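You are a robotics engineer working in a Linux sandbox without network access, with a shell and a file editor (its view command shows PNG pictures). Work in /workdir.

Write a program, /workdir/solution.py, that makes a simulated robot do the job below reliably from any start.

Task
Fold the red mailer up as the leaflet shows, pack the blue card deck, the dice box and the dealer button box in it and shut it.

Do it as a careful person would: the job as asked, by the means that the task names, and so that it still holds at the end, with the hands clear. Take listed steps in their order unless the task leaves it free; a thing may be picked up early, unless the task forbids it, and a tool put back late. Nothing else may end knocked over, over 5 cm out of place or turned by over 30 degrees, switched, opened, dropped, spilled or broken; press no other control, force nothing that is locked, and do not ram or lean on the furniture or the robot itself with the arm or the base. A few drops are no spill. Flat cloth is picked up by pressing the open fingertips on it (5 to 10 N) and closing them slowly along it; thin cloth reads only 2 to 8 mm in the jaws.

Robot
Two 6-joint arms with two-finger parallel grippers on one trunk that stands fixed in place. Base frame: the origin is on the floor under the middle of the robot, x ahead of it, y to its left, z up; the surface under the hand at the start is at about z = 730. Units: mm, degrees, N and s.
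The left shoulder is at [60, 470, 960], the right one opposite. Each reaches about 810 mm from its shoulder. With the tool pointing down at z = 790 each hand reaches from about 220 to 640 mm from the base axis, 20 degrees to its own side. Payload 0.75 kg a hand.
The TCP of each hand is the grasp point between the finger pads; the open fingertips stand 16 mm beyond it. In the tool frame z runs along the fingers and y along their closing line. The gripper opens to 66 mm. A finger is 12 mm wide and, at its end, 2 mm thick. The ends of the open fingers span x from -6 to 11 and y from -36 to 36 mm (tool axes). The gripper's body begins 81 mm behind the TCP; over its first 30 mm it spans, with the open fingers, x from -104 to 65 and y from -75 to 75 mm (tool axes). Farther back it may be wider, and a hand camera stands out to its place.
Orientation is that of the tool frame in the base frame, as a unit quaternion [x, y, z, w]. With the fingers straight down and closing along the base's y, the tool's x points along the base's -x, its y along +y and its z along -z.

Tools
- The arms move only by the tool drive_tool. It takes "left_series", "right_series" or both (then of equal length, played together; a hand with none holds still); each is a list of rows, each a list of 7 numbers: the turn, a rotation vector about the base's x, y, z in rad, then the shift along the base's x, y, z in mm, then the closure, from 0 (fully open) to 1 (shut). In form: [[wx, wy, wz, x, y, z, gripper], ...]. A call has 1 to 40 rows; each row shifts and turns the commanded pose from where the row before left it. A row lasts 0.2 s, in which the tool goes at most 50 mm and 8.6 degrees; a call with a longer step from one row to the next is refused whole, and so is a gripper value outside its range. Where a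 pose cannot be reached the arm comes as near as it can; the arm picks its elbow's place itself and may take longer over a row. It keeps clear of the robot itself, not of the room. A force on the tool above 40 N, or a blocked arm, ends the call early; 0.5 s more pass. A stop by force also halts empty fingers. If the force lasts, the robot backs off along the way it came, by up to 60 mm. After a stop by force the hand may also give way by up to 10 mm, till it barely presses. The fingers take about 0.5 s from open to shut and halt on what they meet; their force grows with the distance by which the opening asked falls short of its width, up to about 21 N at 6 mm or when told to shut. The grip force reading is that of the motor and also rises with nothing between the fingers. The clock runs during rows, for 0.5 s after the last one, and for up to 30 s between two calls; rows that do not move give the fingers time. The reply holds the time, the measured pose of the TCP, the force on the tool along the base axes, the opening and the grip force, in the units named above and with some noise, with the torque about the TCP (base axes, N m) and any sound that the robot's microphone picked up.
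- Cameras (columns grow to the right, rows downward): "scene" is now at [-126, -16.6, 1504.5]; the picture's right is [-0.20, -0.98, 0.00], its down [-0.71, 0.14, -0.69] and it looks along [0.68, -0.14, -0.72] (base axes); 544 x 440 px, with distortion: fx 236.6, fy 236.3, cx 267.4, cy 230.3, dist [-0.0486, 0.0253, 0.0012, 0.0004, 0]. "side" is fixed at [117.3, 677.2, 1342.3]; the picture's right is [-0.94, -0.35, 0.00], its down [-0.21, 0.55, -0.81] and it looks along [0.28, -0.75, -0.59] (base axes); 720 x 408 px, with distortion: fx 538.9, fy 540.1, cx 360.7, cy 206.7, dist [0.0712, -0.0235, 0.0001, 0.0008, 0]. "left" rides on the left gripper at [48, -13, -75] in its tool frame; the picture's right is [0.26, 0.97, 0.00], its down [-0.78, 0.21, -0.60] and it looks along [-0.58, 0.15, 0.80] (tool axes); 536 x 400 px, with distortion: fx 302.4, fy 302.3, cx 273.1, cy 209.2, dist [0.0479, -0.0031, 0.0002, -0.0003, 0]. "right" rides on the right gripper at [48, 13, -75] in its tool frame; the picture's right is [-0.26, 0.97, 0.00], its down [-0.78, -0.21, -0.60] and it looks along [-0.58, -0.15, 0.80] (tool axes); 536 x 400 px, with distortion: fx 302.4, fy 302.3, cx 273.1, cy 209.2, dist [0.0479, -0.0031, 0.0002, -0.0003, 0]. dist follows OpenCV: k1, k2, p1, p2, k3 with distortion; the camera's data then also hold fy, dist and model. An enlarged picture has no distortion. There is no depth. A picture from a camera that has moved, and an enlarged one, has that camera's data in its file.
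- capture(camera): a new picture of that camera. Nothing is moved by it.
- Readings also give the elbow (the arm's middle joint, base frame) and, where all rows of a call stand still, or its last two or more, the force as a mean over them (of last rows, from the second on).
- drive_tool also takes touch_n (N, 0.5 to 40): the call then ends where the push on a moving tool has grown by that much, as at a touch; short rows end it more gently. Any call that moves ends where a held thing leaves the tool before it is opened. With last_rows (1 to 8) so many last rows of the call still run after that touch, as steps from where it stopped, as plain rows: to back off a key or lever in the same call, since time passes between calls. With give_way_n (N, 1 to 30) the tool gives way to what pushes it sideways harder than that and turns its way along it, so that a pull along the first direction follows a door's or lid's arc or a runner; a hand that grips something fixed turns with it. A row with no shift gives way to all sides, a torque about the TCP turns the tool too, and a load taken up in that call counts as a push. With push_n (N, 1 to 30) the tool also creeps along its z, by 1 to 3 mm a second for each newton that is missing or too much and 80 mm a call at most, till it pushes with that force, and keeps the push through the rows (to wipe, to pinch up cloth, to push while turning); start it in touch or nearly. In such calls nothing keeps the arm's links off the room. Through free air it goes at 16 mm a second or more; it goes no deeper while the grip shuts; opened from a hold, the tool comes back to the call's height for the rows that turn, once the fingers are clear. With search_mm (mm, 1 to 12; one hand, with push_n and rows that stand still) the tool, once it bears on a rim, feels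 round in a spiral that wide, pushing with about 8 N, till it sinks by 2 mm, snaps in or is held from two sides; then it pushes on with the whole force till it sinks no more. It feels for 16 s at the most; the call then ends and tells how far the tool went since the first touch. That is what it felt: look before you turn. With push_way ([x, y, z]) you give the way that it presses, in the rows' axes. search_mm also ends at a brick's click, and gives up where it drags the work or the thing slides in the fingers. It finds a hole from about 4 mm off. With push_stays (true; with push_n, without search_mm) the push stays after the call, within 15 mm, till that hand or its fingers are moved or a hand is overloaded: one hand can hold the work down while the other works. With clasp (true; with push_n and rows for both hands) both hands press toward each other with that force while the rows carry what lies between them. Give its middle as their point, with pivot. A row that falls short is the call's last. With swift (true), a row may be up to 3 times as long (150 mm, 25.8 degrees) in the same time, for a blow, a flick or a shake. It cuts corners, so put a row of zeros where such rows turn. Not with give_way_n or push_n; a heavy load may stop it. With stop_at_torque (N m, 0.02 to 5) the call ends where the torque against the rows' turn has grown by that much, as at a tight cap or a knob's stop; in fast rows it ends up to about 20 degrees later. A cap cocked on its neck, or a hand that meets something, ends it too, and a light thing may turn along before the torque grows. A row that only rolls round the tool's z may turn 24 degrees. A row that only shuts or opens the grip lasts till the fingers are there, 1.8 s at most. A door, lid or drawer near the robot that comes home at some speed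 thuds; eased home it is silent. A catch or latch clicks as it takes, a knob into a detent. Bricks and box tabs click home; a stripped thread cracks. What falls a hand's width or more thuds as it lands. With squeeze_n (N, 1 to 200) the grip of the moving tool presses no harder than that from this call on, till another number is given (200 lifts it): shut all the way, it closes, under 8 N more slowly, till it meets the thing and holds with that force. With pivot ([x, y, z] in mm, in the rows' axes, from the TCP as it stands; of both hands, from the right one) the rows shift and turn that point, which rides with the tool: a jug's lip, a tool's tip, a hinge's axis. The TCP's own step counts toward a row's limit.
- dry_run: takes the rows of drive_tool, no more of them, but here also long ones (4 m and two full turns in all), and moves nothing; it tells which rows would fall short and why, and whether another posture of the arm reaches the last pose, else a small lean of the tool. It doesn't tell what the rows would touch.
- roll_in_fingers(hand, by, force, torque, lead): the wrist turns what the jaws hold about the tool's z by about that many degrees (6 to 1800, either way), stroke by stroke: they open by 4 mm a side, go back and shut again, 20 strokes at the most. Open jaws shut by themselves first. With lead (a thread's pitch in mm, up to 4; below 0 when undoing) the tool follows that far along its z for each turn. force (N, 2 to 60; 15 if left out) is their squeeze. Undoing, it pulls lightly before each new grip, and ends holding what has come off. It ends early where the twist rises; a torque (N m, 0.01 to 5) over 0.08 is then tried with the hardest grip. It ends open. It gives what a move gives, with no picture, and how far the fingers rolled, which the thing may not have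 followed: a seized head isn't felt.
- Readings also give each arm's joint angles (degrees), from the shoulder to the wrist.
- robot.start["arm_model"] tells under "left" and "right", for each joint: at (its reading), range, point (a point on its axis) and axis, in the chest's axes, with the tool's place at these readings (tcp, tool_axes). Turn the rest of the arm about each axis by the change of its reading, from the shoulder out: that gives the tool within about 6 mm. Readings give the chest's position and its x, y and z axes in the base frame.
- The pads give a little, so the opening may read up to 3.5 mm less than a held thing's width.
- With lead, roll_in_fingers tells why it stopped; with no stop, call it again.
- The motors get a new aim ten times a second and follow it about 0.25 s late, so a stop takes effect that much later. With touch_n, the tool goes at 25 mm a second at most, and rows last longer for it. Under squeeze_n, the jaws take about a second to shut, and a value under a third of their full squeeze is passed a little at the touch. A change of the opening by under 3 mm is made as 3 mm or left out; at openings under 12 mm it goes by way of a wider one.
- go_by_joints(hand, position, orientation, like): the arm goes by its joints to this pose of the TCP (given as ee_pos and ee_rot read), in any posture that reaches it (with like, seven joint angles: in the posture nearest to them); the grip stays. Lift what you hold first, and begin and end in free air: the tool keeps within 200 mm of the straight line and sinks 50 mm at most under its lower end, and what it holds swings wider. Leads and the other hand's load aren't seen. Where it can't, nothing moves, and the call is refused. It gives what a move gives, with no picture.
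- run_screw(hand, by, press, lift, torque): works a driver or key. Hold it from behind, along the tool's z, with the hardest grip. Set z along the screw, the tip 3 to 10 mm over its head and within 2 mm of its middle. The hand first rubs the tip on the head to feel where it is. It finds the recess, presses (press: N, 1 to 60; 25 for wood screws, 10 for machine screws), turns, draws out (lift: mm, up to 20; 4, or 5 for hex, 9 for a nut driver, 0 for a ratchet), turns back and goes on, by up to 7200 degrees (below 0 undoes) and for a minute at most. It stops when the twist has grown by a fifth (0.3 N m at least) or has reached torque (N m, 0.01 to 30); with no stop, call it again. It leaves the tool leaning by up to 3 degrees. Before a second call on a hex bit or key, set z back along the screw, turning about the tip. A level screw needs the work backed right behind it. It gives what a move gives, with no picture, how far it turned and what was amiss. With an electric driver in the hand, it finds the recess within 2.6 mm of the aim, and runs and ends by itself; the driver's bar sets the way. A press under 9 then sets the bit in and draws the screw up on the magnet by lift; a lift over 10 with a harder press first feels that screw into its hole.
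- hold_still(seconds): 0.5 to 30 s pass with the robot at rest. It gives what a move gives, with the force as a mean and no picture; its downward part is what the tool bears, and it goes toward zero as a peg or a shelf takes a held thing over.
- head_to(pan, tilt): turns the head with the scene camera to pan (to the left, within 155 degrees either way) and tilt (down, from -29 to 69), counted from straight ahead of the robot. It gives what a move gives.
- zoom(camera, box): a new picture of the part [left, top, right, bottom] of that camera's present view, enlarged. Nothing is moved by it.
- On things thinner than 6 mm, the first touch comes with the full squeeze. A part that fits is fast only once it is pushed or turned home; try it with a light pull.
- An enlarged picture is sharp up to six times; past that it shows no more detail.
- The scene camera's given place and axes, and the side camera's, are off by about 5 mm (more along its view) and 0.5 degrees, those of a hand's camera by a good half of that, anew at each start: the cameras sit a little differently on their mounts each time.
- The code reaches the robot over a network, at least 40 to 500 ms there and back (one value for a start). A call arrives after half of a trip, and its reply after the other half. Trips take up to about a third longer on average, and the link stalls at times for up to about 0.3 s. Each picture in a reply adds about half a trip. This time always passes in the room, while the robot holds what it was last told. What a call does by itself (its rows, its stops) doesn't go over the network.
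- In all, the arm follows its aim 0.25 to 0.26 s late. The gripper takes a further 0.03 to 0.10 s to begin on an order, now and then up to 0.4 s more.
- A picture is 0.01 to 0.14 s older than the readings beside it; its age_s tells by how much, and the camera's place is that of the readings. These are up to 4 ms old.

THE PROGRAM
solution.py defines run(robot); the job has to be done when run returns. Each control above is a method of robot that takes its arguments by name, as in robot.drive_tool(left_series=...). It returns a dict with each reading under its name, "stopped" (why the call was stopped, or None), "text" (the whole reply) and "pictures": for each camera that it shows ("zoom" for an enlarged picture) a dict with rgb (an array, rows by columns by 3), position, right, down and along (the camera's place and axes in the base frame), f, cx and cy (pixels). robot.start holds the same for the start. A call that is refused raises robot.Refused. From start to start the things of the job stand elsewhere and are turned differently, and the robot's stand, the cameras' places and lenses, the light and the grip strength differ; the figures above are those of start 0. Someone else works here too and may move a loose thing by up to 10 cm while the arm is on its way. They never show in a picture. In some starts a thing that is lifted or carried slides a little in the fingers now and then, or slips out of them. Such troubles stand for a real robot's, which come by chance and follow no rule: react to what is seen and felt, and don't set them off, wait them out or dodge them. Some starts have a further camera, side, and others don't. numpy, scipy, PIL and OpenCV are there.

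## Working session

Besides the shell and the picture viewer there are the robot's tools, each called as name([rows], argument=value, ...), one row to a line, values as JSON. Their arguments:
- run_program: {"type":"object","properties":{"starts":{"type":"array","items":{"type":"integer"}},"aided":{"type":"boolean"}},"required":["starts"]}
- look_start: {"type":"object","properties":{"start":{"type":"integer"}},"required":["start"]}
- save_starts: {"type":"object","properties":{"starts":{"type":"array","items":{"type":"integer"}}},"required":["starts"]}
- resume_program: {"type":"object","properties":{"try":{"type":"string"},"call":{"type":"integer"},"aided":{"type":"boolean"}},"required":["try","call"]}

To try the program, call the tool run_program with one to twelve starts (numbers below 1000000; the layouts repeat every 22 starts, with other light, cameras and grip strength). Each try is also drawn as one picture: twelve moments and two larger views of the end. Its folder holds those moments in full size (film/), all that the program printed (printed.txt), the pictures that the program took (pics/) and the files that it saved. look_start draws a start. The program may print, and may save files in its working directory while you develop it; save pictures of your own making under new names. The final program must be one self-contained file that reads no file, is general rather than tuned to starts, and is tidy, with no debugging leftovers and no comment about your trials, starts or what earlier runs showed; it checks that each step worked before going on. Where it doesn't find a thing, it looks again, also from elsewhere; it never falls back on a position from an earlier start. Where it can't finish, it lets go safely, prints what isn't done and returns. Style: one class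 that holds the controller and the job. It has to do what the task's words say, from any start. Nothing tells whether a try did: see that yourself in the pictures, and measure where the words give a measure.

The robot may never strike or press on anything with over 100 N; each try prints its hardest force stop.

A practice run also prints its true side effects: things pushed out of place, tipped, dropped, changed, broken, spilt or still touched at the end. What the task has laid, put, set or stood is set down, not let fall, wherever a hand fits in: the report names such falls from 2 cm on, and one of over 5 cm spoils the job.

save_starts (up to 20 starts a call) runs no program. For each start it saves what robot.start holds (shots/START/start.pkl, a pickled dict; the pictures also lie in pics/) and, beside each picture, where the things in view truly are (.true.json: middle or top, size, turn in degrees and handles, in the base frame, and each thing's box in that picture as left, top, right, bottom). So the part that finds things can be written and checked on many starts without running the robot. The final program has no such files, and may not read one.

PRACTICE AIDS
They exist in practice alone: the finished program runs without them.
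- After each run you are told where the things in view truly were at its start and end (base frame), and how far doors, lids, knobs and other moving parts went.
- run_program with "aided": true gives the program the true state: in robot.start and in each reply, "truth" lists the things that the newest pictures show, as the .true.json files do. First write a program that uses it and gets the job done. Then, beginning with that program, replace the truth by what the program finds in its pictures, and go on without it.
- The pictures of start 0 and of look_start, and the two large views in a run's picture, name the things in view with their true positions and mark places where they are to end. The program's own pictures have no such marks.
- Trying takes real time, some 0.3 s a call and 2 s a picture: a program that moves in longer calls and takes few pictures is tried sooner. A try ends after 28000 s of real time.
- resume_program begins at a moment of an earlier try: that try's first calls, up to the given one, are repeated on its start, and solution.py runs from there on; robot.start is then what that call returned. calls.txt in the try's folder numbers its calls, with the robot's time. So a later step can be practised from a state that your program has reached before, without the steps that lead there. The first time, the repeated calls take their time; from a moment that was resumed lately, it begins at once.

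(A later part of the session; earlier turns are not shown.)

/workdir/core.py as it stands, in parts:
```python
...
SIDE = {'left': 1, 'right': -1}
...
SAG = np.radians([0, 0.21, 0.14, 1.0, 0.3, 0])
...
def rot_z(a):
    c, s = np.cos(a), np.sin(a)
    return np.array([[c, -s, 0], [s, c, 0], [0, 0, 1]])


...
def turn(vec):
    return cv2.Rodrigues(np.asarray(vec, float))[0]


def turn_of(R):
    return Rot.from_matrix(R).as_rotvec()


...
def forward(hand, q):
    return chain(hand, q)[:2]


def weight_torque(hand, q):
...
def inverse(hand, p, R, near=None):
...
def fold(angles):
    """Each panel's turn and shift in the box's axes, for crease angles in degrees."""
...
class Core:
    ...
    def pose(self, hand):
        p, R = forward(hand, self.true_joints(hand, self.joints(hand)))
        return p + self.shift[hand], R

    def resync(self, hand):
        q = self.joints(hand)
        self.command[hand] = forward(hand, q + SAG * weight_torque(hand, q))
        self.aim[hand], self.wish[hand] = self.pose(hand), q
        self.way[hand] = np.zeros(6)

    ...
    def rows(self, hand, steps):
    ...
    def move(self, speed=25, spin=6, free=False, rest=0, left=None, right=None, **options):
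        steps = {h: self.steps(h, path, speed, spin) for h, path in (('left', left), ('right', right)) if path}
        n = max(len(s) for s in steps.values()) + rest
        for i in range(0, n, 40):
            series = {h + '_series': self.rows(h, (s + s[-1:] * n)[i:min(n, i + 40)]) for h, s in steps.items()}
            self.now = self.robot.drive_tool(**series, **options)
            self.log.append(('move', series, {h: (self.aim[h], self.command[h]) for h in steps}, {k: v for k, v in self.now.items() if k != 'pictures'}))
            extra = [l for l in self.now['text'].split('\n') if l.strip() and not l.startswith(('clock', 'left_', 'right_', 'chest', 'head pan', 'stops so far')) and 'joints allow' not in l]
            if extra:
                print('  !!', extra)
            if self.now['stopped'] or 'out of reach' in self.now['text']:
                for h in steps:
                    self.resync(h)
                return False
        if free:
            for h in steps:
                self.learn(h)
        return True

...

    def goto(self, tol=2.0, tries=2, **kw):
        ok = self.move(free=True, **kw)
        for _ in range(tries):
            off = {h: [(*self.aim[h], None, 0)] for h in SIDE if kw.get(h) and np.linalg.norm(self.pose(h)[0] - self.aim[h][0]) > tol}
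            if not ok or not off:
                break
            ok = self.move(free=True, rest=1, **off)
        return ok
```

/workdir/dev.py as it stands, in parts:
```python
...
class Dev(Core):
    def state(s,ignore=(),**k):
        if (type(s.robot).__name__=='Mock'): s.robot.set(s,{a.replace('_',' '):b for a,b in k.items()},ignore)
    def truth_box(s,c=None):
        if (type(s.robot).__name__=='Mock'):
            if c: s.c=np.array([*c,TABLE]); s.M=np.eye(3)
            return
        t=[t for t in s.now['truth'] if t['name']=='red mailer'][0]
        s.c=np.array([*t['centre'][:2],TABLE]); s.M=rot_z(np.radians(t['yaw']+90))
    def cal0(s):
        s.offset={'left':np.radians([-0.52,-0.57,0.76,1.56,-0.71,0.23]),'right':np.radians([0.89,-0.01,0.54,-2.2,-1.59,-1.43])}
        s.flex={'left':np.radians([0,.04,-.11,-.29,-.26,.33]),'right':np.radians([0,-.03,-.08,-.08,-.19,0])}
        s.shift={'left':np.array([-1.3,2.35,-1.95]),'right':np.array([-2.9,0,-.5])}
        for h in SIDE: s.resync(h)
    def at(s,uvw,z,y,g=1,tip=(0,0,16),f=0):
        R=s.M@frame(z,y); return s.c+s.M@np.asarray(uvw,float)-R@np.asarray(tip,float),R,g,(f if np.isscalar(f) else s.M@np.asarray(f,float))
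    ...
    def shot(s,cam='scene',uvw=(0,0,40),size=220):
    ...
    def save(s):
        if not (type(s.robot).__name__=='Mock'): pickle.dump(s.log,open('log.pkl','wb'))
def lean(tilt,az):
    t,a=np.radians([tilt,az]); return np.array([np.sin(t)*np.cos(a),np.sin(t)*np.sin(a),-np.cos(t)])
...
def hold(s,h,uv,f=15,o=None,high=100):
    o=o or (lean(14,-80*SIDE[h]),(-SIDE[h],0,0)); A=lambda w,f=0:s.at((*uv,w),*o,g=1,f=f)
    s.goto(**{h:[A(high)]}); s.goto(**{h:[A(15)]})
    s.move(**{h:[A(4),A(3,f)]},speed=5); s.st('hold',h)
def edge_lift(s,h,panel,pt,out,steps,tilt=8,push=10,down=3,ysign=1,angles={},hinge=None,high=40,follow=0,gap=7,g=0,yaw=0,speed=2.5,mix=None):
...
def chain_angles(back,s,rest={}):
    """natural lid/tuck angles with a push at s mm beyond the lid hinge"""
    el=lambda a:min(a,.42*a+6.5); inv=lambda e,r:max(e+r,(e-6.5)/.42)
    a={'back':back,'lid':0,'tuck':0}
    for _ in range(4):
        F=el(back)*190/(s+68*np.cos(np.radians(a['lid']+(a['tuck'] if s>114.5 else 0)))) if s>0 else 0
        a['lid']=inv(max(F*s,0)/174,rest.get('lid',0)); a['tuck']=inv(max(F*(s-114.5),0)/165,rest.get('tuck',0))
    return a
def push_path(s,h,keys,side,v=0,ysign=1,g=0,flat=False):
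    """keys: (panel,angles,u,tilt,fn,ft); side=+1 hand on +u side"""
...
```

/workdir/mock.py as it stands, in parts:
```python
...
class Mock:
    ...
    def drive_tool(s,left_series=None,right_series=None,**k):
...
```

View /workdir/runs/021_start0/film.png

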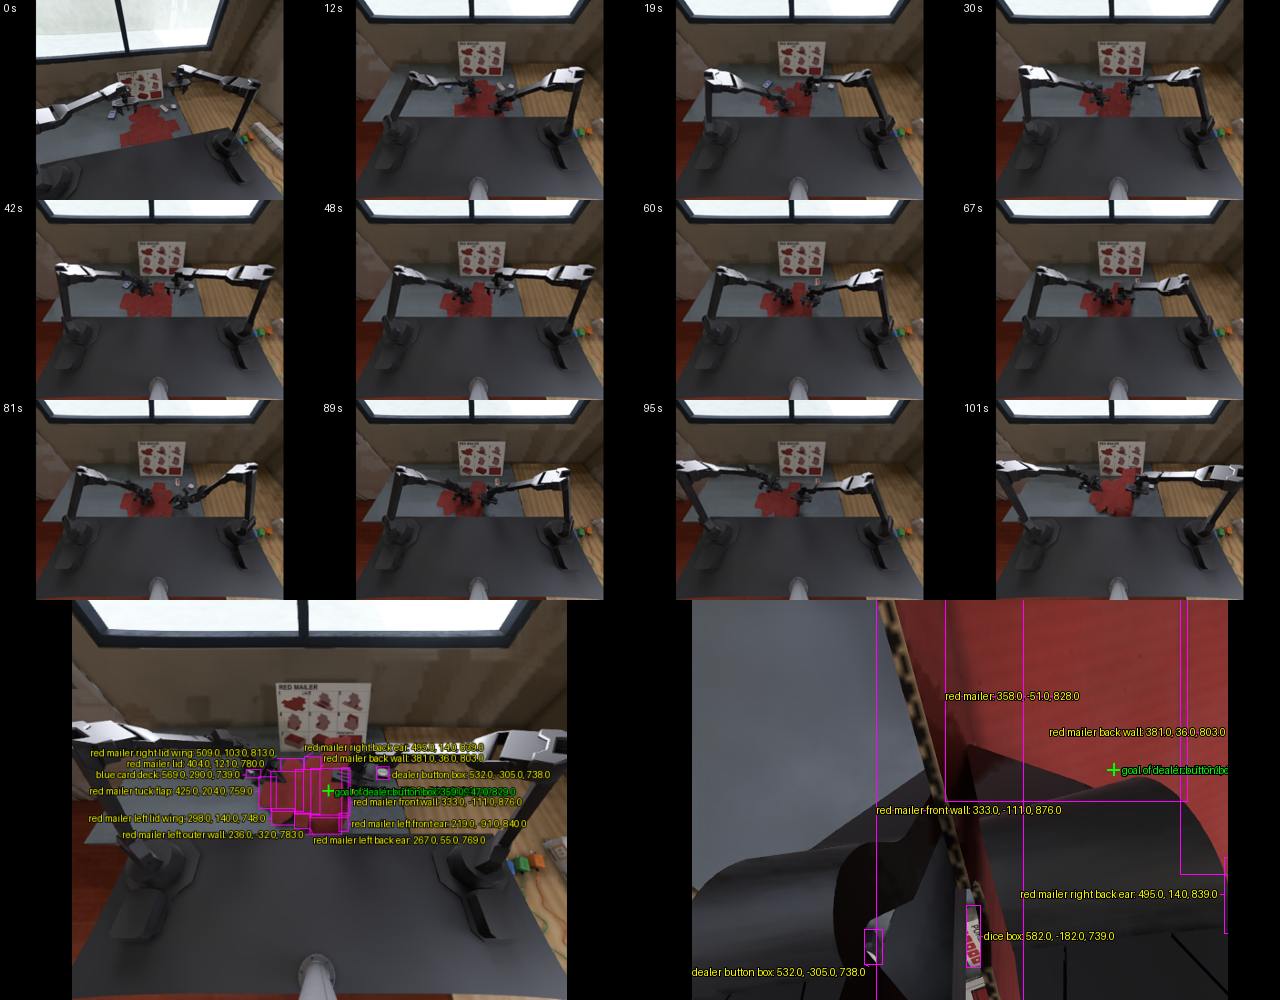

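```bash
cd /workdir; cat > /tmp/fr.py <<'E'
import pickle,sys,glob,numpy as np
sys.path.insert(0,'/workdir')
from core import *
np.set_printoptions(precision=2,suppress=True,linewidth=200)
st=pickle.load(open('shots/0/start.pkl','rb'))
D=[]
for run in ('009','010','011','012','013','014','015','016','017','019','020'):
    try: L=pickle.load(open(f'runs/{run}_start0/log.pkl','rb'))
    except Exception: continue
    for h in SIDE:
        q=np.radians(np.delete(st[h+'_joint angles'],2)); p,R=forward(h,q+SAG*weight_torque(h,q)); qc=q; run_=np.zeros(6); ext=qc.copy(); dirn=np.zeros(6); trav=np.zeros(6)
        for l in L:
            if l[0]!='move': continue
            r=l[3]
            if r['stopped'] or 'out of reach' in r['text']: break
            if h+'_series' not in l[1]: continue
            for row in l[1][h+'_series']:
                p=p+row[3:6]; R=turn(row[:3])@R; qn=inverse(h,p,R,qc); d=qn-qc; qc=qn
                for j in range(6):
                    if abs(d[j])<1e-5: continue
                    if np.sign(d[j])!=dirn[j]: dirn[j]=np.sign(d[j]); trav[j]=0
                    trav[j]+=abs(d[j])
            q=np.radians(np.delete(r[h+'_joint angles'],2)); aim=l[2][h][0]
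            if (aim[0]+aim[1][:,2]*16)[2]>742 and np.linalg.norm(r[h+'_wrist_force'])<99:
                free=np.linalg.norm(forward(h,q)[0]-p)<25
                if free: D.append((SIDE[h],np.degrees(qc-q),dirn.copy(),np.degrees(trav),weight_torque(h,q),np.degrees(d)))
print(len(D))
for s in (1,-1):
  for j in range(6):
    E=[(e[j],d[j],g[j],v[j]) for ss,e,d,t,g,v in D if ss==s and t[j]>2]
    e,d,g,v=np.array(E).T; A=np.c_[np.ones(len(e)),g,d,d*abs(g)]
    r=least_squares(lambda x:np.r_[A@x-e,x*.05],np.zeros(4),loss='cauchy',f_scale=.1)
    print(s,j,len(e),'c,sag,play,play/load',r.x,'mad %.2f'%np.median(abs(r.fun[:-4])),'load',np.percentile(g,[5,50,95]))
E
python /tmp/fr.py
```

```text
271
1 0 27 c,sag,play,play/load [-0.01  0.    0.31  0.  ] mad 0.11 load [0. 0. 0.]
1 1 38 c,sag,play,play/load [ 0.59  0.37 -0.99  0.33] mad 0.13 load [-7.67 -7.09 -5.15]
1 2 30 c,sag,play,play/load [ 1.15  0.64 -0.44  0.35] mad 0.47 load [-3.07 -2.8  -2.15]
1 3 22 c,sag,play,play/load [-0.01 -2.38  0.14  0.89] mad 0.18 load [-0.07 -0.02  0.18]
1 4 31 c,sag,play,play/load [ 0.59  4.86 -0.33  3.13] mad 0.23 load [-0.21 -0.14 -0.01]
1 5 34 c,sag,play,play/load [ 0.16 -0.34  0.61  0.  ] mad 0.13 load [-0.02 -0.01  0.  ]
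-1 0 139 c,sag,play,play/load [-0.    0.    0.31  0.  ] mad 0.15 load [0. 0. 0.]
-1 1 165 c,sag,play,play/load [-0.56  0.16  0.54  0.04] mad 0.13 load [-7.56 -6.3  -4.63]
-1 2 129 c,sag,play,play/load [0.33 0.22 0.31 0.04] mad 0.20 load [-3.05 -2.29 -1.87]
-1 3 119 c,sag,play,play/load [-0.08  2.2   0.12  0.07] mad 0.26 load [-0.16 -0.01  0.28]
-1 4 137 c,sag,play,play/load [-0.09  0.32  0.14  0.23] mad 0.32 load [-0.12 -0.06  0.3 ]
-1 5 160 c,sag,play,play/load [ 0.08  3.54  0.39 -1.99] mad 0.23 load [-0.08 -0.01  0.05]
```

```bash
cd /workdir; cp solution.py /tmp/keep.py; cat > e16.py <<'E'
def run(robot):
    s=Dev(robot); rng=np.random.default_rng(1); out=[]
    out.append(({h:s.command[h] for h in SIDE},{k:v for k,v in s.now.items() if k not in('pictures','truth')}))
    def go(qs,n,rest=0):
        ser={}
        for h in SIDE:
            q0=inverse(h,*s.command[h]); rows=[]
            for k in list(np.arange(1,n+1)/n)+[1]*rest:
                cp,cR=forward(h,q0+(qs[h]-q0)*k); rows.append([float(x) for x in(*turn_of(cR@s.command[h][1].T),*(cp-s.command[h][0]),0)]); s.command[h]=cp,cR
            ser[h+'_series']=rows
        r=robot.drive_tool(**ser); out.append(({h:s.command[h] for h in SIDE},{k:v for k,v in r.items() if k not in('pictures','truth')},n,rest))
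    for base in ([45,30,85,5,60,30],[40,15,120,70,40,-20]):
        b=np.radians(base); go({h:b for h in SIDE},25); q={h:b.copy() for h in SIDE}
        for i in range(45):
            for h in SIDE:
                d=np.radians(rng.choice([0,.2,.4,.7,1,1.5,2.5],6)); sg=np.where(rng.random(6)<.5-(q[h]-b)/np.radians(8),1,-1); q[h]=q[h]+d*sg*[.7,1,1,1,1,1]
            go(q,int(rng.choice([2,2,5])),int(rng.choice([0,0,3])))
            if i%15==7: go(q,10)
    pickle.dump(out,open('fr.pkl','wb'))
E
cat core.py dev.py e16.py > solution.py
```

```text
(no output)
```

run_program(starts=[0,3], aided=true)

```text
start 0: the program ran to its end; ended at 188 s after 98 calls; force stops 0; side effects: none; picture: runs/022_start0/film.png
truly, at the start (base frame, mm): red mailer middle [312.0, -46.0, 731.0], turned -83.0 degrees; blue card deck middle [551.0, 270.0, 739.0], turned -101.0 degrees; red mailer inside top [316.0, -45.0, 733.0], turned -83.0 degrees; dice box middle [527.0, -207.0, 739.0], turned 27.0 degrees; dealer button box middle [532.0, -305.0, 738.0], turned 78.0 degrees; red mailer left back ear middle [388.0, 86.0, 731.0], turned to 0.0 degrees (shut 90.0, open 0.0); red mailer left outer wall middle [295.0, 86.0, 731.0], turned to -0.0 degrees (shut 90.0, open 0.0); red mailer left wall top middle [291.0, 123.0, 731.0], turned to 0.0 degrees (shut 90.0, open 0.0); red mailer left inner wall middle [286.0, 159.0, 731.0], turned to 0.0 degrees (shut 90.0, open 0.0); red mailer back wall middle [404.0, -34.0, 731.0], turned to -0.0 degrees (shut 90.0, open 0.0); red mailer left front ear middle [206.0, 63.0, 731.0], turned to -0.0 degrees (shut 90.0, open 0.0); red mailer left lid wing middle [481.0, 89.0, 731.0], turned to 0.0 degrees (shut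 90.0, open 0.0); red mailer right inner wall middle [338.0, -251.0, 731.0], turned to 0.0 degrees (shut 90.0, open 0.0); red mailer right wall top middle [333.0, -214.0, 731.0], turned to 0.0 degrees (shut 90.0, open 0.0); red mailer right back ear middle [418.0, -154.0, 731.0], turned to 0.0 degrees (shut 90.0, open 0.0); red mailer right outer wall middle [329.0, -177.0, 731.0], turned to -0.0 degrees (shut 90.0, open 0.0)
truly, at the end (base frame, mm): red mailer middle [312.0, -46.0, 731.0], turned -83.0 degrees; blue card deck middle [551.0, 270.0, 739.0], turned -101.0 degrees; red mailer inside top [316.0, -45.0, 733.0], turned -83.0 degrees; dice box middle [527.0, -207.0, 739.0], turned 27.0 degrees; dealer button box middle [532.0, -305.0, 738.0], turned 78.0 degrees; red mailer left wall top middle [291.0, 123.0, 731.0], turned to 0.0 degrees (shut 90.0, open 0.0); red mailer left inner wall middle [286.0, 159.0, 731.0], turned to 0.0 degrees (shut 90.0, open 0.0); red mailer left outer wall middle [295.0, 86.0, 731.0], turned to -0.0 degrees (shut 90.0, open 0.0); red mailer front wall middle [220.0, -57.0, 731.0], turned to 0.0 degrees (shut 90.0, open 0.0); red mailer right outer wall middle [329.0, -177.0, 731.0], turned to -0.0 degrees (shut 90.0, open 0.0); red mailer left back ear middle [388.0, 86.0, 731.0], turned to 0.0 degrees (shut 90.0, open 0.0); red mailer right front ear middle [236.0, -177.0, 731.0], turned to -0.0 degrees (shut 90.0, open 0.0); red mailer left front ear middle [206.0, 63.0, 731.0], turned to -0.0 degrees (shut 90.0, open 0.0); red mailer right wall top middle [333.0, -214.0, 731.0], turned to 0.0 degrees (shut 90.0, open 0.0); red mailer back wall middle [404.0, -34.0, 731.0], turned to -0.0 degrees (shut 90.0, open 0.0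); red mailer right back ear middle [418.0, -154.0, 731.0], turned to 0.0 degrees (shut 90.0, open 0.0)
truly, parts that move: red mailer left back ear turns from 90 (shut) to 0 (open) degrees: 0 at the start, 0 to 0 on the way, 0 at the end; red mailer left outer wall turns from 90 (shut) to 0 (open) degrees: -0 at the start, -0 to -0 on the way, -0 at the end; red mailer left wall top turns from 90 (shut) to 0 (open) degrees: 0 at the start, 0 to 0 on the way, 0 at the end; red mailer left inner wall turns from 90 (shut) to 0 (open) degrees: 0 at the start, 0 to 0 on the way, 0 at the end; red mailer back wall turns from 90 (shut) to 0 (open) degrees: -0 at the start, -0 to -0 on the way, -0 at the end; red mailer left front ear turns from 90 (shut) to 0 (open) degrees: -0 at the start, -0 to -0 on the way, -0 at the end; red mailer left lid wing turns from 90 (shut) to 0 (open) degrees: 0 at the start, 0 to 0 on the way, 0 at the end; red mailer right inner wall turns from 90 (shut) to 0 (open) degrees: 0 at the start, 0 to 0 on the way, 0 at the end

start 3: the program ran to its end; ended at 163 s after 98 calls; force stops 0; side effects: none; picture: runs/022_start3/film.png
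truly, at the start (base frame, mm): red mailer middle [261.0, -151.0, 731.0], turned -108.0 degrees; blue card deck middle [435.0, 97.0, 739.0], turned 102.0 degrees; red mailer inside top [265.0, -153.0, 733.0], turned -108.0 degrees; dice box middle [556.0, -379.0, 739.0], turned 164.0 degrees; dealer button box middle [379.0, -431.0, 738.0], turned 155.0 degrees; red mailer left outer wall middle [302.0, -26.0, 731.0], turned to -0.0 degrees (shut 90.0, open 0.0); red mailer left wall top middle [314.0, 10.0, 731.0], turned to 0.0 degrees (shut 90.0, open 0.0); red mailer left front ear middle [212.0, -8.0, 731.0], turned to -0.0 degrees (shut 90.0, open 0.0); red mailer left inner wall middle [325.0, 45.0, 731.0], turned to 0.0 degrees (shut 90.0, open 0.0); red mailer left back ear middle [386.0, -65.0, 731.0], turned to 0.0 degrees (shut 90.0, open 0.0); red mailer front wall middle [173.0, -123.0, 731.0], turned to 0.0 degrees (shut 90.0, open 0.0); red mailer back wall middle [349.0, -180.0, 731.0], turned to -0.0 degrees (shut 90.0, open 0.0); red mailer left lid wing middle [471.0, -102.0, 731.0], turned to 0.0 degrees (shut 90.0, open 0.0); red mailer lid middle [436.0, -209.0, 731.0], turned to -0.0 degrees (shut 90.0, open 0.0); red mailer right outer wall middle [220.0, -277.0, 731.0], turned to -0.0 degrees (shut 90.0, open 0.0); red mailer right lid wing middle [401.0, -316.0, 731.0], turned to 0.0 degrees (shut 90.0, open 0.0)
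truly, at the end (base frame, mm): red mailer middle [261.0, -151.0, 731.0], turned -108.0 degrees; blue card deck middle [435.0, 97.0, 739.0], turned 102.0 degrees; red mailer inside top [265.0, -153.0, 733.0], turned -108.0 degrees; dice box middle [556.0, -379.0, 739.0], turned 164.0 degrees; dealer button box middle [379.0, -431.0, 738.0], turned 155.0 degrees; red mailer left outer wall middle [302.0, -26.0, 731.0], turned to -0.0 degrees (shut 90.0, open 0.0); red mailer left inner wall middle [325.0, 45.0, 731.0], turned to 0.0 degrees (shut 90.0, open 0.0); red mailer back wall middle [349.0, -180.0, 731.0], turned to -0.0 degrees (shut 90.0, open 0.0); red mailer left back ear middle [386.0, -65.0, 731.0], turned to 0.0 degrees (shut 90.0, open 0.0); red mailer left wall top middle [314.0, 10.0, 731.0], turned to 0.0 degrees (shut 90.0, open 0.0); red mailer front wall middle [173.0, -123.0, 731.0], turned to 0.0 degrees (shut 90.0, open 0.0); red mailer left front ear middle [212.0, -8.0, 731.0], turned to -0.0 degrees (shut 90.0, open 0.0); red mailer left lid wing middle [471.0, -102.0, 731.0], turned to 0.0 degrees (shut 90.0, open 0.0); red mailer lid middle [436.0, -209.0, 731.0], turned to -0.0 degrees (shut 90.0, open 0.0); red mailer right outer wall middle [220.0, -277.0, 731.0], turned to -0.0 degrees (shut 90.0, open 0.0); red mailer right back ear middle [310.0, -295.0, 731.0], turned to 0.0 degrees (shut 90.0, open 0.0)
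truly, parts that move: red mailer left outer wall turns from 90 (shut) to 0 (open) degrees: -0 at the start, -0 to -0 on the way, -0 at the end; red mailer left wall top turns from 90 (shut) to 0 (open) degrees: 0 at the start, 0 to 0 on the way, 0 at the end; red mailer left front ear turns from 90 (shut) to 0 (open) degrees: -0 at the start, -0 to -0 on the way, -0 at the end; red mailer left inner wall turns from 90 (shut) to 0 (open) degrees: 0 at the start, 0 to 0 on the way, 0 at the end; red mailer left back ear turns from 90 (shut) to 0 (open) degrees: 0 at the start, 0 to 0 on the way, 0 at the end; red mailer front wall turns from 90 (shut) to 0 (open) degrees: 0 at the start, 0 to 0 on the way, 0 at the end; red mailer back wall turns from 90 (shut) to 0 (open) degrees: -0 at the start, -0 to -0 on the way, -0 at the end; red mailer left lid wing turns from 90 (shut) to 0 (open) degrees: 0 at the start, 0 to 0 on the way, 0 at the end
```

```bash
cd /workdir; cat > /tmp/fr2.py <<'E'
import pickle,sys,numpy as np
sys.path.insert(0,'/workdir')
from core import *
np.set_printoptions(precision=2,suppress=True,linewidth=200)
for run in('022_start0','022_start3'):
  L=pickle.load(open(f'runs/{run}/fr.pkl','rb'))
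  for h in SIDE:
    Q=np.array([np.delete(l[1][h+'_joint angles'],2) for l in L]); C=np.array([np.degrees(inverse(h,*l[0][h])) for l in L]); G=np.array([weight_torque(h,np.radians(q)) for q in Q])
    o=[]
    for j in range(6):
        def sim(x):
            e=[]
            for i in range(1,len(Q)):
                c=C[i,j]-x[0]-x[1]*(G[i,j]-G[:,j].mean()); w=x[2]
                e.append(np.clip(Q[i-1,j],c-w,c+w)-Q[i,j])
            return np.array(e)
        r=least_squares(lambda x:np.r_[sim(x),x[1]*.05],[np.mean(C[:,j]-Q[:,j]),0,.3],loss='soft_l1',f_scale=.1)
        o.append(f'{r.x} {np.std(r.fun):.2f}')
    print(run,h,' | '.join(o))
    if run=='022_start0' and h=='right':
        for i in range(2,22): print('  ',L[i][2:],'dC',C[i]-C[i-1],'dQ',Q[i]-Q[i-1],'C-Q',C[i]-Q[i])
E
python /tmp/fr2.py
```

```text
022_start0 left [-0.06  0.    0.32] 0.11 | [-1.45  0.18  0.67] 0.17 | [-0.28 -0.06  0.38] 0.22 | [0.3  1.2  0.11] 0.18 | [0.07 0.69 0.16] 0.20 | [-0.04 -1.75  0.28] 0.21
022_start0 right [0.15 0.   0.3 ] 0.14 | [-1.48  0.14  0.66] 0.12 | [-0.37  0.24  0.27] 0.15 | [0.02 1.24 0.11] 0.20 | [-0.2  -0.91  0.08] 0.17 | [ 0.24 -5.44  0.2 ] 0.25
   (5, 0) dC [ 0.  -0.   2.5  1.5  1.5  0.7] dQ [0.  0.2 2.  1.8 0.8 0.8] C-Q [ 0.2 -1.  -0.2 -0.2  0.2  0.1]
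   (5, 0) dC [ 1.05 -0.2  -0.4  -2.5  -0.4   0.7 ] dQ [ 0.9  0.   0.1 -2.5 -0.4  0.6] C-Q [ 0.35 -1.2  -0.7  -0.2   0.2   0.2 ]
   (2, 3) dC [-1.75 -1.5  -0.   -0.2   0.7   1.5 ] dQ [-1.3 -0.4 -0.1 -0.3  0.8  1.6] C-Q [-0.1 -2.3 -0.6 -0.1  0.1  0.1]
   (5, 0) dC [-0.49  0.2  -1.   -1.   -1.5  -1.5 ] dQ [-0.2  0.  -0.7 -0.9 -1.4 -1.2] C-Q [-0.39 -2.1  -0.9  -0.2  -0.   -0.2 ]
   (2, 0) dC [ 0.28  0.   -1.5   1.5   0.7   0.2 ] dQ [ 0.   0.  -1.7  1.   0.9  0. ] C-Q [-0.11 -2.1  -0.7   0.3  -0.2   0.  ]
   (5, 3) dC [ 0.  -1.5  0.2  0.4  2.5  0.7] dQ [ 0.  -1.3 -0.1  0.8  2.4  0.5] C-Q [-0.11 -2.3  -0.4  -0.1  -0.1   0.2 ]
   (2, 3) dC [ 0.7  0.4  0.2  0.7 -1.  -0.4] dQ [ 0.3 -0.1  0.   0.5 -0.6  0. ] C-Q [ 0.29 -1.8  -0.2   0.1  -0.5  -0.2 ]
   (2, 0) dC [-0.49  0.2  -0.2   0.    2.5  -0.7 ] dQ [ 0.   0.   0.   0.1  2.1 -0.7] C-Q [-0.2 -1.6 -0.4 -0.  -0.1 -0.2]
   (10, 0) dC [0. 0. 0. 0. 0. 0.] dQ [0. 0. 0. 0. 0. 0.] C-Q [-0.2 -1.6 -0.4 -0.  -0.1 -0.2]
   (5, 3) dC [ 1.75  2.5   0.   -1.   -1.5  -1.  ] dQ [ 1.3  1.7  0.  -1.  -1.4 -1. ] C-Q [ 0.25 -0.8  -0.4  -0.   -0.2  -0.2 ]
   (2, 0) dC [-0.49  1.5   2.5  -0.7  -1.5  -0.2 ] dQ [ 0.   1.5  1.8 -0.4 -1.4 -0.3] C-Q [-0.24 -0.8   0.3  -0.3  -0.3  -0.1 ]
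   (2, 3) dC [-0.28 -0.2  -0.2  -0.7  -0.    0.4 ] dQ [-0.3  0.1  0.1 -0.6 -0.1  0. ] C-Q [-0.22 -1.1   0.   -0.4  -0.2   0.3 ]
   (2, 0) dC [-0.28  1.   -0.7   0.7  -1.    0.2 ] dQ [-0.3  1.  -0.3  0.4 -0.6  0.2] C-Q [-0.2 -1.1 -0.4 -0.1 -0.6  0.3]
   (5, 0) dC [ 0.7 -1.5  0.4  2.5  2.5 -0. ] dQ [ 0.2 -0.5  0.2  2.3  1.6  0.3] C-Q [ 0.3 -2.1 -0.2  0.1  0.3 -0. ]
   (5, 0) dC [ 0.  -0.  -0.4  0.   0.2 -0.2] dQ [ 0.  -0.1  0.1  0.   0.6  0. ] C-Q [ 0.3 -2.  -0.7  0.1 -0.1 -0.2]
   (2, 0) dC [ 0.7  0.  -2.5  2.5  0.  -1. ] dQ [ 0.6  0.  -2.2  2.5  0.1 -1.1] C-Q [ 0.4 -2.  -1.   0.1 -0.2 -0.1]
   (5, 0) dC [-0.28  1.    2.5  -2.5   0.    0.4 ] dQ [ 0.   0.   1.6 -2.1  0.   0. ] C-Q [ 0.12 -1.   -0.1  -0.3  -0.2   0.3 ]
   (5, 3) dC [-0.28 -0.2   0.7   0.4  -1.5   2.5 ] dQ [-0.1  0.   0.7  0.3 -1.6  2.1] C-Q [-0.06 -1.2  -0.1  -0.2  -0.1   0.7 ]
   (2, 0) dC [-0.28 -1.5   0.2  -0.2  -0.    0.2 ] dQ [-0.1 -0.4  0.2 -0.2 -0.1  0.4] C-Q [-0.24 -2.3  -0.1  -0.2  -0.    0.5 ]
   (2, 3) dC [ 1.75 -2.5  -0.2  -0.7  -1.    0.4 ] dQ [ 1.1 -2.3  0.  -0.6 -0.9  0.4] C-Q [ 0.41 -2.5  -0.3  -0.3  -0.1   0.5 ]
022_start3 left [-0.08  0.    0.26] 0.10 | [-1.57  0.11  0.65] 0.11 | [-0.39  0.12  0.38] 0.16 | [0.38 0.74 0.12] 0.19 | [0.11 0.93 0.13] 0.19 | [-0.12 -4.31  0.21] 0.21
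022_start3 right [ 0.17 -0.    0.27] 0.13 | [-1.22  0.15  0.59] 0.12 | [-0.5  -0.    0.43] 0.15 | [0.06 1.1  0.14] 0.20 | [-0.12 -0.19  0.09] 0.17 | [ 0.19 -1.87  0.33] 0.21
```

```bash
cd /workdir; grep -n " 6[789]\.\| 70\." runs/021_start0/calls.txt | head -3
sed -i 's/^PLAY = .*/PLAY = np.radians([0.29, 0.63, 0.38, 0.12, 0.12, 0.27])/; s/^SAG = .*/SAG = np.radians([0, 0.21, 0.15, 1.1, 0.3, 0])/' core.py
python - <<'E'
s=open('core.py').read()
s=s.replace("""                for h in steps:
                    self.resync(h)
""","""                for h in steps:
                    self.resync(h, 'now the measured' not in self.now['text'])
""").replace("def resync(self, hand):","def resync(self, hand, sagging=True):").replace("forward(hand, q + SAG * weight_torque(hand, q))\n        self.aim","forward(hand, q + sagging * SAG * weight_torque(hand, q))\n        self.aim")
s=s.replace("def goto(self, tol=2.0, tries=2","def goto(self, tol=3.0, tries=2")
open('core.py','w').write(s)
E
cat >> dev.py <<'E'
def M(a,k=15): return k*min(a,.42*a+6.5)
def sweep(s,h,segs,side,v,ysign=1,flat=False,holder=None,speed=6):
    """segs: list of (g,[keys]); holder=(hand,uv,o,f)"""
    bias=getattr(s,'bias',0)
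    for g,keys in segs:
        path=push_path(s,h,keys,side,v,ysign,g,flat); ns=[s.M@fold(k[1])[k[0]][0][:,2] for k in keys]
        mv={h:[(p+n*bias,R,g,f) for (p,R,g,f),n in zip(path,ns)]}
        if holder:
            H,uv,o,f=holder; fx=(s.M.T@path[-1][3])[0]*.7; mv[H]=[s.at((*uv,3),*o,g=1,f=(-fx,0,-f))]
        s.move(speed=speed,rest=1,**mv)
        tip=np.array((0,0,16) if flat else (0,-33*(1-g)*ysign,16)); p,R=s.pose(h); e=path[-1][0]+path[-1][1]@tip-p-R@tip
        bias=s.bias=float(np.clip(bias+.7*e@ns[-1],-15,25))
        s.st('%.0f b%.0f'%(max(keys[-1][1].values()),bias),h,tip)
        if holder and type(s.robot).__name__!='Mock':
            p,R=s.pose(H); print('      holder',s.M.T@(p+R[:,2]*16-s.c),s.M.T@np.array(s.now[H+'_wrist_force']))
E
cat > e17.py <<'E'
def run(robot):
    s=Dev(robot); s.cal0(); s.truth_box((345,0)); MOCK=type(robot).__name__=='Mock'
    if MOCK: s.M=rot_z(np.radians(85))
    ho=(lean(38,175),(0,1,0)); uv=(2,-20); V=25
    T=lambda u,w,tilt,f=0:s.at((u,V,w),lean(tilt,0),(1,0,0),0,(0,-33,16),f)
    s.move(right=[T(-150,50,10),T(-145,40,50)],left=[s.at((28,0,30),*ho)])
    s.state(front=12)
    hold(s,'left',uv,25,o=ho,high=30); s.state()
    s.goto(right=[T(-140,8,52)]); s.move(right=[T(-112,6,52)],speed=5); s.st('under','right',(0,-33,16))
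    K=lambda a,tilt,ft=.4,r=55:('front',{'front':a},-59-r,tilt,M(a)/r,ft*M(a)/r)
    H=('left',uv,ho,25)
    sweep(s,'right',[(0,[K(20,52,0),K(35,52,.2)]),(0,[K(55,50)]),(.3,[K(75,45)]),(.5,[K(95,40)]),(.5,[K(115,35)]),(.5,[K(135,30,.3)]),(.5,[K(150,28,.2)])],-1,V,holder=H)
    s.shot('scene',size=200)
    Z=lambda a,tilt:('front',{'front':a},-114,tilt,0,0)
    s.move(right=push_path(s,'right',[Z(130,28),Z(105,30),Z(70,30)],-1,V,g=.5),left=[s.at((*uv,3),*ho,f=25)],speed=10); s.st('back','right')
    s.move(right=[s.at((-115,V,130),lean(20,0),(1,0,0),.5)],left=[s.at((*uv,4),*ho),s.at((90,-20,110),*ho)]); s.st('done'); s.save()
E
cat core.py dev.py e17.py > solution.py; python mock.py
```

```text
35:35 68.6 s drive_tool
hold       l[46,48,88,60,35,82] r[38,24,132,112,37,-61] l:d405-table=20
under      l[46,48,88,60,35,82] r[42,34,127,121,39,-68] 
35 b-0     l[46,48,88,60,35,82] r[43,29,126,117,37,-62] l:d405-table=20
55 b-0     l[46,48,88,60,35,82] r[45,27,124,111,32,-53] l:d405-table=20
75 b-0     l[46,48,88,60,35,82] r[47,27,119,99,26,-38] l:d405-table=20
95 b-0     l[46,48,88,60,35,82] r[50,28,114,80,22,-18] l:d405-table=20 r:q5=22
115 b-0    l[46,48,88,60,35,82] r[53,31,106,56,22,8] r:q5=21 hands=25 l:d405-table=20
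135 b0     l[46,48,88,60,35,82] r[55,34,99,37,24,29] r:q5=22 hands=9 l:d405-table=20
150 b0     l[46,48,88,60,35,82] r[56,37,95,31,26,35] hands=4 l:d405-table=20
back       l[46,48,88,60,35,82] r[51,27,112,46,23,15] hands=4 l:d405-table=20
done       l[37,27,103,52,44,84] r[49,14,112,18,39,42] l:d405-table=20
```

```bash
cd /workdir; sed -i 's/uv=(2,-20); V=25/uv=(4,-28); V=42/' e17.py; cat core.py dev.py e17.py > solution.py; python mock.py | cut -c1-150 | tail -6
```

```text
95 b-0     l[45,48,87,59,36,83] r[52,27,116,84,21,-20] l:d405-table=20 r:q5=21
115 b-0    l[45,48,87,59,36,83] r[55,29,109,58,20,8] r:q5=20 l:d405-table=20
135 b0     l[45,48,87,59,36,83] r[57,33,101,38,23,30] r:q5=20 l:d405-table=20 hands=31
150 b0     l[45,48,87,59,36,83] r[58,36,98,32,24,37] hands=29 l:d405-table=20
back       l[45,48,87,59,36,83] r[53,25,114,48,21,16] hands=29 l:d405-table=20 r:q5=21
done       l[37,27,103,52,44,84] r[52,12,114,18,38,44] l:d405-table=20
```

resume_program(try="021_start0", call=35, aided=true)

```text
start 0: the program ran to its end; ended at 110 s after 22 calls; force stops 0; side effects: none; picture: runs/023_start0/film.png
truly, at the start (base frame, mm): red mailer middle [312.0, -46.0, 731.0], turned -83.0 degrees; blue card deck middle [551.0, 270.0, 739.0], turned -101.0 degrees; red mailer inside top [316.0, -45.0, 733.0], turned -83.0 degrees; dice box middle [527.0, -207.0, 739.0], turned 27.0 degrees; dealer button box middle [532.0, -305.0, 738.0], turned 78.0 degrees; red mailer left back ear middle [388.0, 86.0, 731.0], turned to 0.0 degrees (shut 90.0, open 0.0); red mailer left outer wall middle [295.0, 86.0, 731.0], turned to -0.0 degrees (shut 90.0, open 0.0); red mailer left wall top middle [291.0, 123.0, 731.0], turned to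 0.0 degrees (shut 90.0, open 0.0); red mailer left inner wall middle [286.0, 159.0, 731.0], turned to 0.0 degrees (shut 90.0, open 0.0); red mailer back wall middle [404.0, -34.0, 731.0], turned to -0.0 degrees (shut 90.0, open 0.0); red mailer left front ear middle [206.0, 63.0, 731.0], turned to -0.0 degrees (shut 90.0, open 0.0); red mailer left lid wing middle [481.0, 89.0, 731.0], turned to 0.0 degrees (shut 90.0, open 0.0); red mailer right inner wall middle [338.0, -251.0, 731.0], turned to 0.0 degrees (shut 90.0, open 0.0); red mailer right wall top middle [333.0, -214.0, 731.0], turned to 0.0 degrees (shut 90.0, open 0.0); red mailer right back ear middle [418.0, -154.0, 731.0], turned to 0.0 degrees (shut 90.0, open 0.0); red mailer right outer wall middle [329.0, -177.0, 731.0], turned to -0.0 degrees (shut 90.0, open 0.0)
truly, at the end (base frame, mm): red mailer middle [364.0, -8.0, 731.0], turned -5.0 degrees; blue card deck middle [553.0, 286.0, 739.0], turned -120.0 degrees; red mailer inside top [364.0, -4.0, 733.0], turned -5.0 degrees; dice box middle [582.0, -182.0, 739.0], turned -3.0 degrees; dealer button box middle [532.0, -305.0, 738.0], turned 78.0 degrees; red mailer back wall middle [372.0, 84.0, 732.0], turned to 0.0 degrees (shut 90.0, open 0.0); red mailer left front ear middle [241.0, -74.0, 763.0], turned to -36.5 degrees (shut 90.0, open 0.0); red mailer front wall middle [358.0, -69.0, 765.0], turned to 87.4 degrees (shut 90.0, open 0.0); red mailer lid middle [381.0, 175.0, 732.0], turned to -0.0 degrees (shut 90.0, open 0.0); red mailer right back ear middle [493.0, 72.0, 732.0], turned to 0.2 degrees (shut 90.0, open 0.0); red mailer left back ear middle [252.0, 94.0, 732.0], turned to 0.1 degrees (shut 90.0, open 0.0); red mailer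 right lid wing middle [493.0, 165.0, 732.0], turned to 0.2 degrees (shut 90.0, open 0.0); red mailer left lid wing middle [269.0, 186.0, 732.0], turned to 0.1 degrees (shut 90.0, open 0.0); red mailer left outer wall middle [232.0, 4.0, 732.0], turned to 0.0 degrees (shut 90.0, open 0.0); red mailer tuck flap middle [389.0, 263.0, 731.0], turned to 0.0 degrees (shut 90.0, open 0.0); red mailer right front ear middle [473.0, -95.0, 763.0], turned to -36.5 degrees (shut 90.0, open 0.0)
truly, parts that move: red mailer left back ear turns from 90 (shut) to 0 (open) degrees: 0 at the start, 0 to 0.1 on the way, 0.1 at the end; red mailer left outer wall turns from 90 (shut) to 0 (open) degrees: -0 at the start, -0 to -0 on the way, 0 at the end; red mailer left wall top turns from 90 (shut) to 0 (open) degrees: 0 at the start, 0 to 0 on the way, -0 at the end; red mailer left inner wall turns from 90 (shut) to 0 (open) degrees: 0 at the start, 0 to 0 on the way, -0 at the end; red mailer back wall turns from 90 (shut) to 0 (open) degrees: -0 at the start, -0 to -0 on the way, 0 at the end; red mailer left front ear turns from 90 (shut) to 0 (open) degrees: -0 at the start, -73 to 0.5 on the way, -36.5 at the end; red mailer left lid wing turns from 90 (shut) to 0 (open) degrees: 0 at the start, 0 to 0.1 on the way, 0.1 at the end; red mailer right inner wall turns from 90 (shut) to 0 (open) degrees: 0 at the start, 0 to 0 on the way, 0 at the end
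hold       t=84 box [364.0, -8.0, 731.0] 85 tilt 0 l:[  2.4 -28.1   2.6] F[ 3.5 -2.5 24.4] w0  F=11.6 LBE=0.1 LFE=0.4 RBE=0.2 RFE=0.2 
under      t=90 box [364.0, -8.0, 731.0] 85 tilt 0 r:[-112.8   40.4    7.1] F[-7.9  3.6  3.5] w66  F=21.3 LBE=0.1 LFE=0.4 RBE=0.2 RFE=0.2 
35 b0      t=92 box [364.0, -8.0, 731.0] 85 tilt 0 r:[-103.6   43.5   30.9] F[ -4.   -1.  -14.8] w66  F=49.0 LBE=0.1 LFE=0.4 RBE=0.2 RFE=0.2 
      holder [  2.1 -28.1   2.6] [ 3.5 -0.9 23.7]
55 b-4     t=94 box [364.0, -8.0, 731.0] 85 tilt 0 r:[-87.1  44.8  48.1] F[ -5.2  -0.7 -11.2] w66  F=78.0 LBE=0.1 LFE=0.4 RBE=0.2 RFE=0.2 
      holder [  2.1 -28.6   2.9] [ 9.4  4.5 24.8]
75 b-7     t=95 box [364.0, -8.0, 731.0] 85 tilt 0 r:[-70.3  48.3  57. ] F[-4.  -0.1 -6.9] w46  F=96.9 LBE=0.1 LFE=0.4 RBE=0.2 RFE=0.2 
      holder [  2.5 -27.9   1.8] [11.7  5.5 25.1]
95 b-7     t=97 box [364.0, -8.0, 731.0] 85 tilt 0 r:[-55.7  50.   60.2] F[-10.    2.5   3. ] w33  F=109.9 LBE=0.1 LFE=0.4 RBE=0.2 RFE=0.2 
      holder [  2.1 -28.4   2.3] [11.8  5.8 26.3]
115 b-5    t=99 box [364.0, -8.0, 731.0] 85 tilt 0 r:[-40.7  49.4  51.5] F[-9.8  4.3  4.8] w33  F=126.2 LBE=0.1 LFE=0.4 RBE=0.2 RFE=0.2 
      holder [  2.1 -28.4   2.3] [12.6  5.8 26. ]
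135 b-4    t=100 box [364.0, -8.0, 731.0] 85 tilt 0 r:[-26.8  49.6  38.1] F[-12.6   3.4  11.7] w33  F=144.1 LBE=0.1 LFE=-19.0 RBE=0.2 RFE=-19.0 
      holder [  2.5 -28.8   2.5] [ 8.5  3.6 26.1]
150 b-5    t=102 box [364.0, -8.0, 731.0] 85 tilt 0 r:[-18.5  49.7  24.3] F[-11.9   3.3  12.1] w32  F=159.3 LBE=0.1 LFE=-70.1 RBE=0.2 RFE=-70.1 
      holder [  2.  -28.    2.4] [ 7.5  0.6 25.6]
back       t=106 box [364.0, -8.0, 731.0] 85 tilt 0 r:[-60.9  42.1  63.4] F[ 8.1 -5.  -4.4] w32  F=92.2 LBE=0.1 LFE=-36.5 RBE=0.2 RFE=-36.5 
done       t=109 box [364.0, -8.0, 731.0] 85 tilt 0  F=87.4 LBE=0.1 LFE=-36.5 LW=0.1 RBE=0.2 RFE=-36.5 RW=0.2
```

```bash
cd /workdir
sed -i 's/def M(a,k=15)/def M(a,k=10)/' dev.py
cat > e18.py <<'E'
def run(robot):
    s=Dev(robot); s.cal0(); s.truth_box((364,-8)); MOCK=type(robot).__name__=='Mock'
    if MOCK: s.M=rot_z(np.radians(85))
    ho=(lean(27,0),(0,-1,0)); uv=(3,0); V=0
    s.state(front=87)
    s.move(left=[s.at((310,0,100),lean(0,0),(1,0,0),0)],right=[s.at((-30,0,130),*ho)])
    hold(s,'right',uv,24,o=ho,high=60); s.truth_box()
    edge_lift(s,'left','tuck',(303,0),(1,0),(20,40,58),tilt=5,push=13,down=8,follow=.6,ysign=-1)
    s.shot('scene',uvw=(120,0,60),size=250); s.truth_box()
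    T=lambda u,w,tilt,f=0:s.at((u,V,w),lean(tilt,180),(1,0,0),0,(0,33,16),f)
    s.move(left=[T(325,60,10),T(320,40,50)]); s.goto(left=[T(315,9,52)]); s.move(left=[T(283,7,52)],speed=6); s.st('under','left',(0,33,16))
    def B(a,tilt):
        ang=chain_angles(a,153,{'tuck':20}); return ('tuck',ang,280,tilt,M(a)/200,0)
    sweep(s,'left',[(0,[B(3,55),B(10,58),B(20,60)]),(0,[B(30,60),B(40,60)]),(0,[B(48,60),B(55,60)])],1,V,ysign=-1,speed=10)
    rest={'back':25,'lid':13,'tuck':20}
    s.move(left=push_path(s,'left',[('tuck',{'back':40,'lid':24,'tuck':20},280,60,0,0),('tuck',{'back':22,'lid':11,'tuck':20},280,60,0,0)],1,V,-1)+[s.at((310,0,120),lean(60,180),(1,0,0),0,(0,33,16))],speed=15); s.st('rest')
    s.state(front=87,**rest)
    s.move(left=[s.at((300,0,110),lean(75,180),(0,-1*YS,0),1),s.at((215,0,75),lean(78,180),(0,-1*YS,0),1)]); s.st('near','left'); s.state()
    s.shot('scene',uvw=(120,0,60),size=250)
    def C(a,d,tilt,ft=0):
        ang=chain_angles(a,d,rest); ang['tuck']=20; f=M(a)/(68+d); return ('lid' if d>0 else 'back',ang,127+d,tilt,f,ft*f)
    H=('right',uv,ho,24); s.bias=0
    sweep(s,'left',[(1,[C(25,95,78),C(35,85,78),C(45,75,78)]),(1,[C(60,50,75),C(75,22,70)]),(1,[C(90,-6,62,.3)]),(1,[C(105,-6,48,.5)]),(1,[C(120,-6,35,.8)])],1,V,ysign=-YS,flat=True,holder=H,speed=8)
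    s.shot('scene',uvw=(0,0,60),size=250)
    s.move(right=[s.at((*uv,4),*ho),s.at((-45,0,95),*ho),s.at((-200,0,120),lean(50,0),ho[1])]); s.st('free','left')
    sweep(s,'left',[(1,[C(135,-6,22,.7)]),(1,[C(148,-6,12,.5)])],1,V,ysign=-YS,flat=True)
    s.shot('scene',uvw=(0,0,60),size=250)
    Z=lambda a,tilt:('back',{'back':a},121,tilt,0,0)
    s.move(left=push_path(s,'left',[Z(130,28),Z(105,48),Z(70,65)],1,V,-YS,1,True)+[s.at((180,0,90),lean(65,180),(0,-YS,0),1)],speed=10); s.st('back','left')
    s.save()
YS=1
E
cat core.py dev.py e18.py > solution.py; python mock.py | cut -c1-170; tail -1 runs/023_start0/calls.txt
```

```text
hold       l[27,15,113,0,51,22] r[51,45,89,33,28,119] r:fP-front=4 r:fM-front=4 r:rail-front=6
in         l[30,30,113,8,35,19] r[51,45,89,33,28,119] 
lift20     l[36,31,108,-8,45,38] r[51,45,89,33,28,119] 
lift40     l[42,34,100,-18,59,48] r[51,45,89,33,28,119] 
lift58     l[47,40,91,-23,71,54] r[51,45,89,33,28,119] 
rel        l[44,36,98,-25,68,53] r[51,45,89,33,28,119] 
under      l[8,35,121,75,55,-60] r[51,45,89,33,28,119] 
23 b0      l[11,20,121,75,63,-46] r[51,45,89,33,28,119] 
40 b0      l[27,14,112,75,56,-26] r[51,45,89,33,28,119] 
57 b-0     l[41,23,99,77,46,-16] r[51,45,89,33,28,119] 
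rest       l[0,20,121,67,70,-49] r[51,45,89,33,28,119] 
near       l[9,44,118,90,77,-161] r[51,45,89,33,28,119] 
45 b0      l[23,37,117,100,71,-153] r[51,45,89,33,28,119] 
75 b0      l[32,39,111,103,60,-149] r[51,45,89,33,28,119] 
90 b0      l[35,40,108,100,51,-144] r[51,45,89,33,28,119] 
105 b0     l[40,37,103,80,38,-121] r[51,45,89,33,28,119] hands=36
120 b-0    l[46,37,94,50,35,-88] r[51,45,89,33,28,119] hands=15
free       l[46,37,94,50,35,-88] r[20,13,134,83,44,45] hands=15
135 b-0    l[51,42,82,23,42,-60] r[20,13,134,83,44,45] 
148 b-0    l[54,47,71,10,53,-46] r[20,13,134,83,44,45] 
back       l[17,33,119,88,62,-150] r[20,13,134,83,44,45] 
57 109.4 s drive_tool
```

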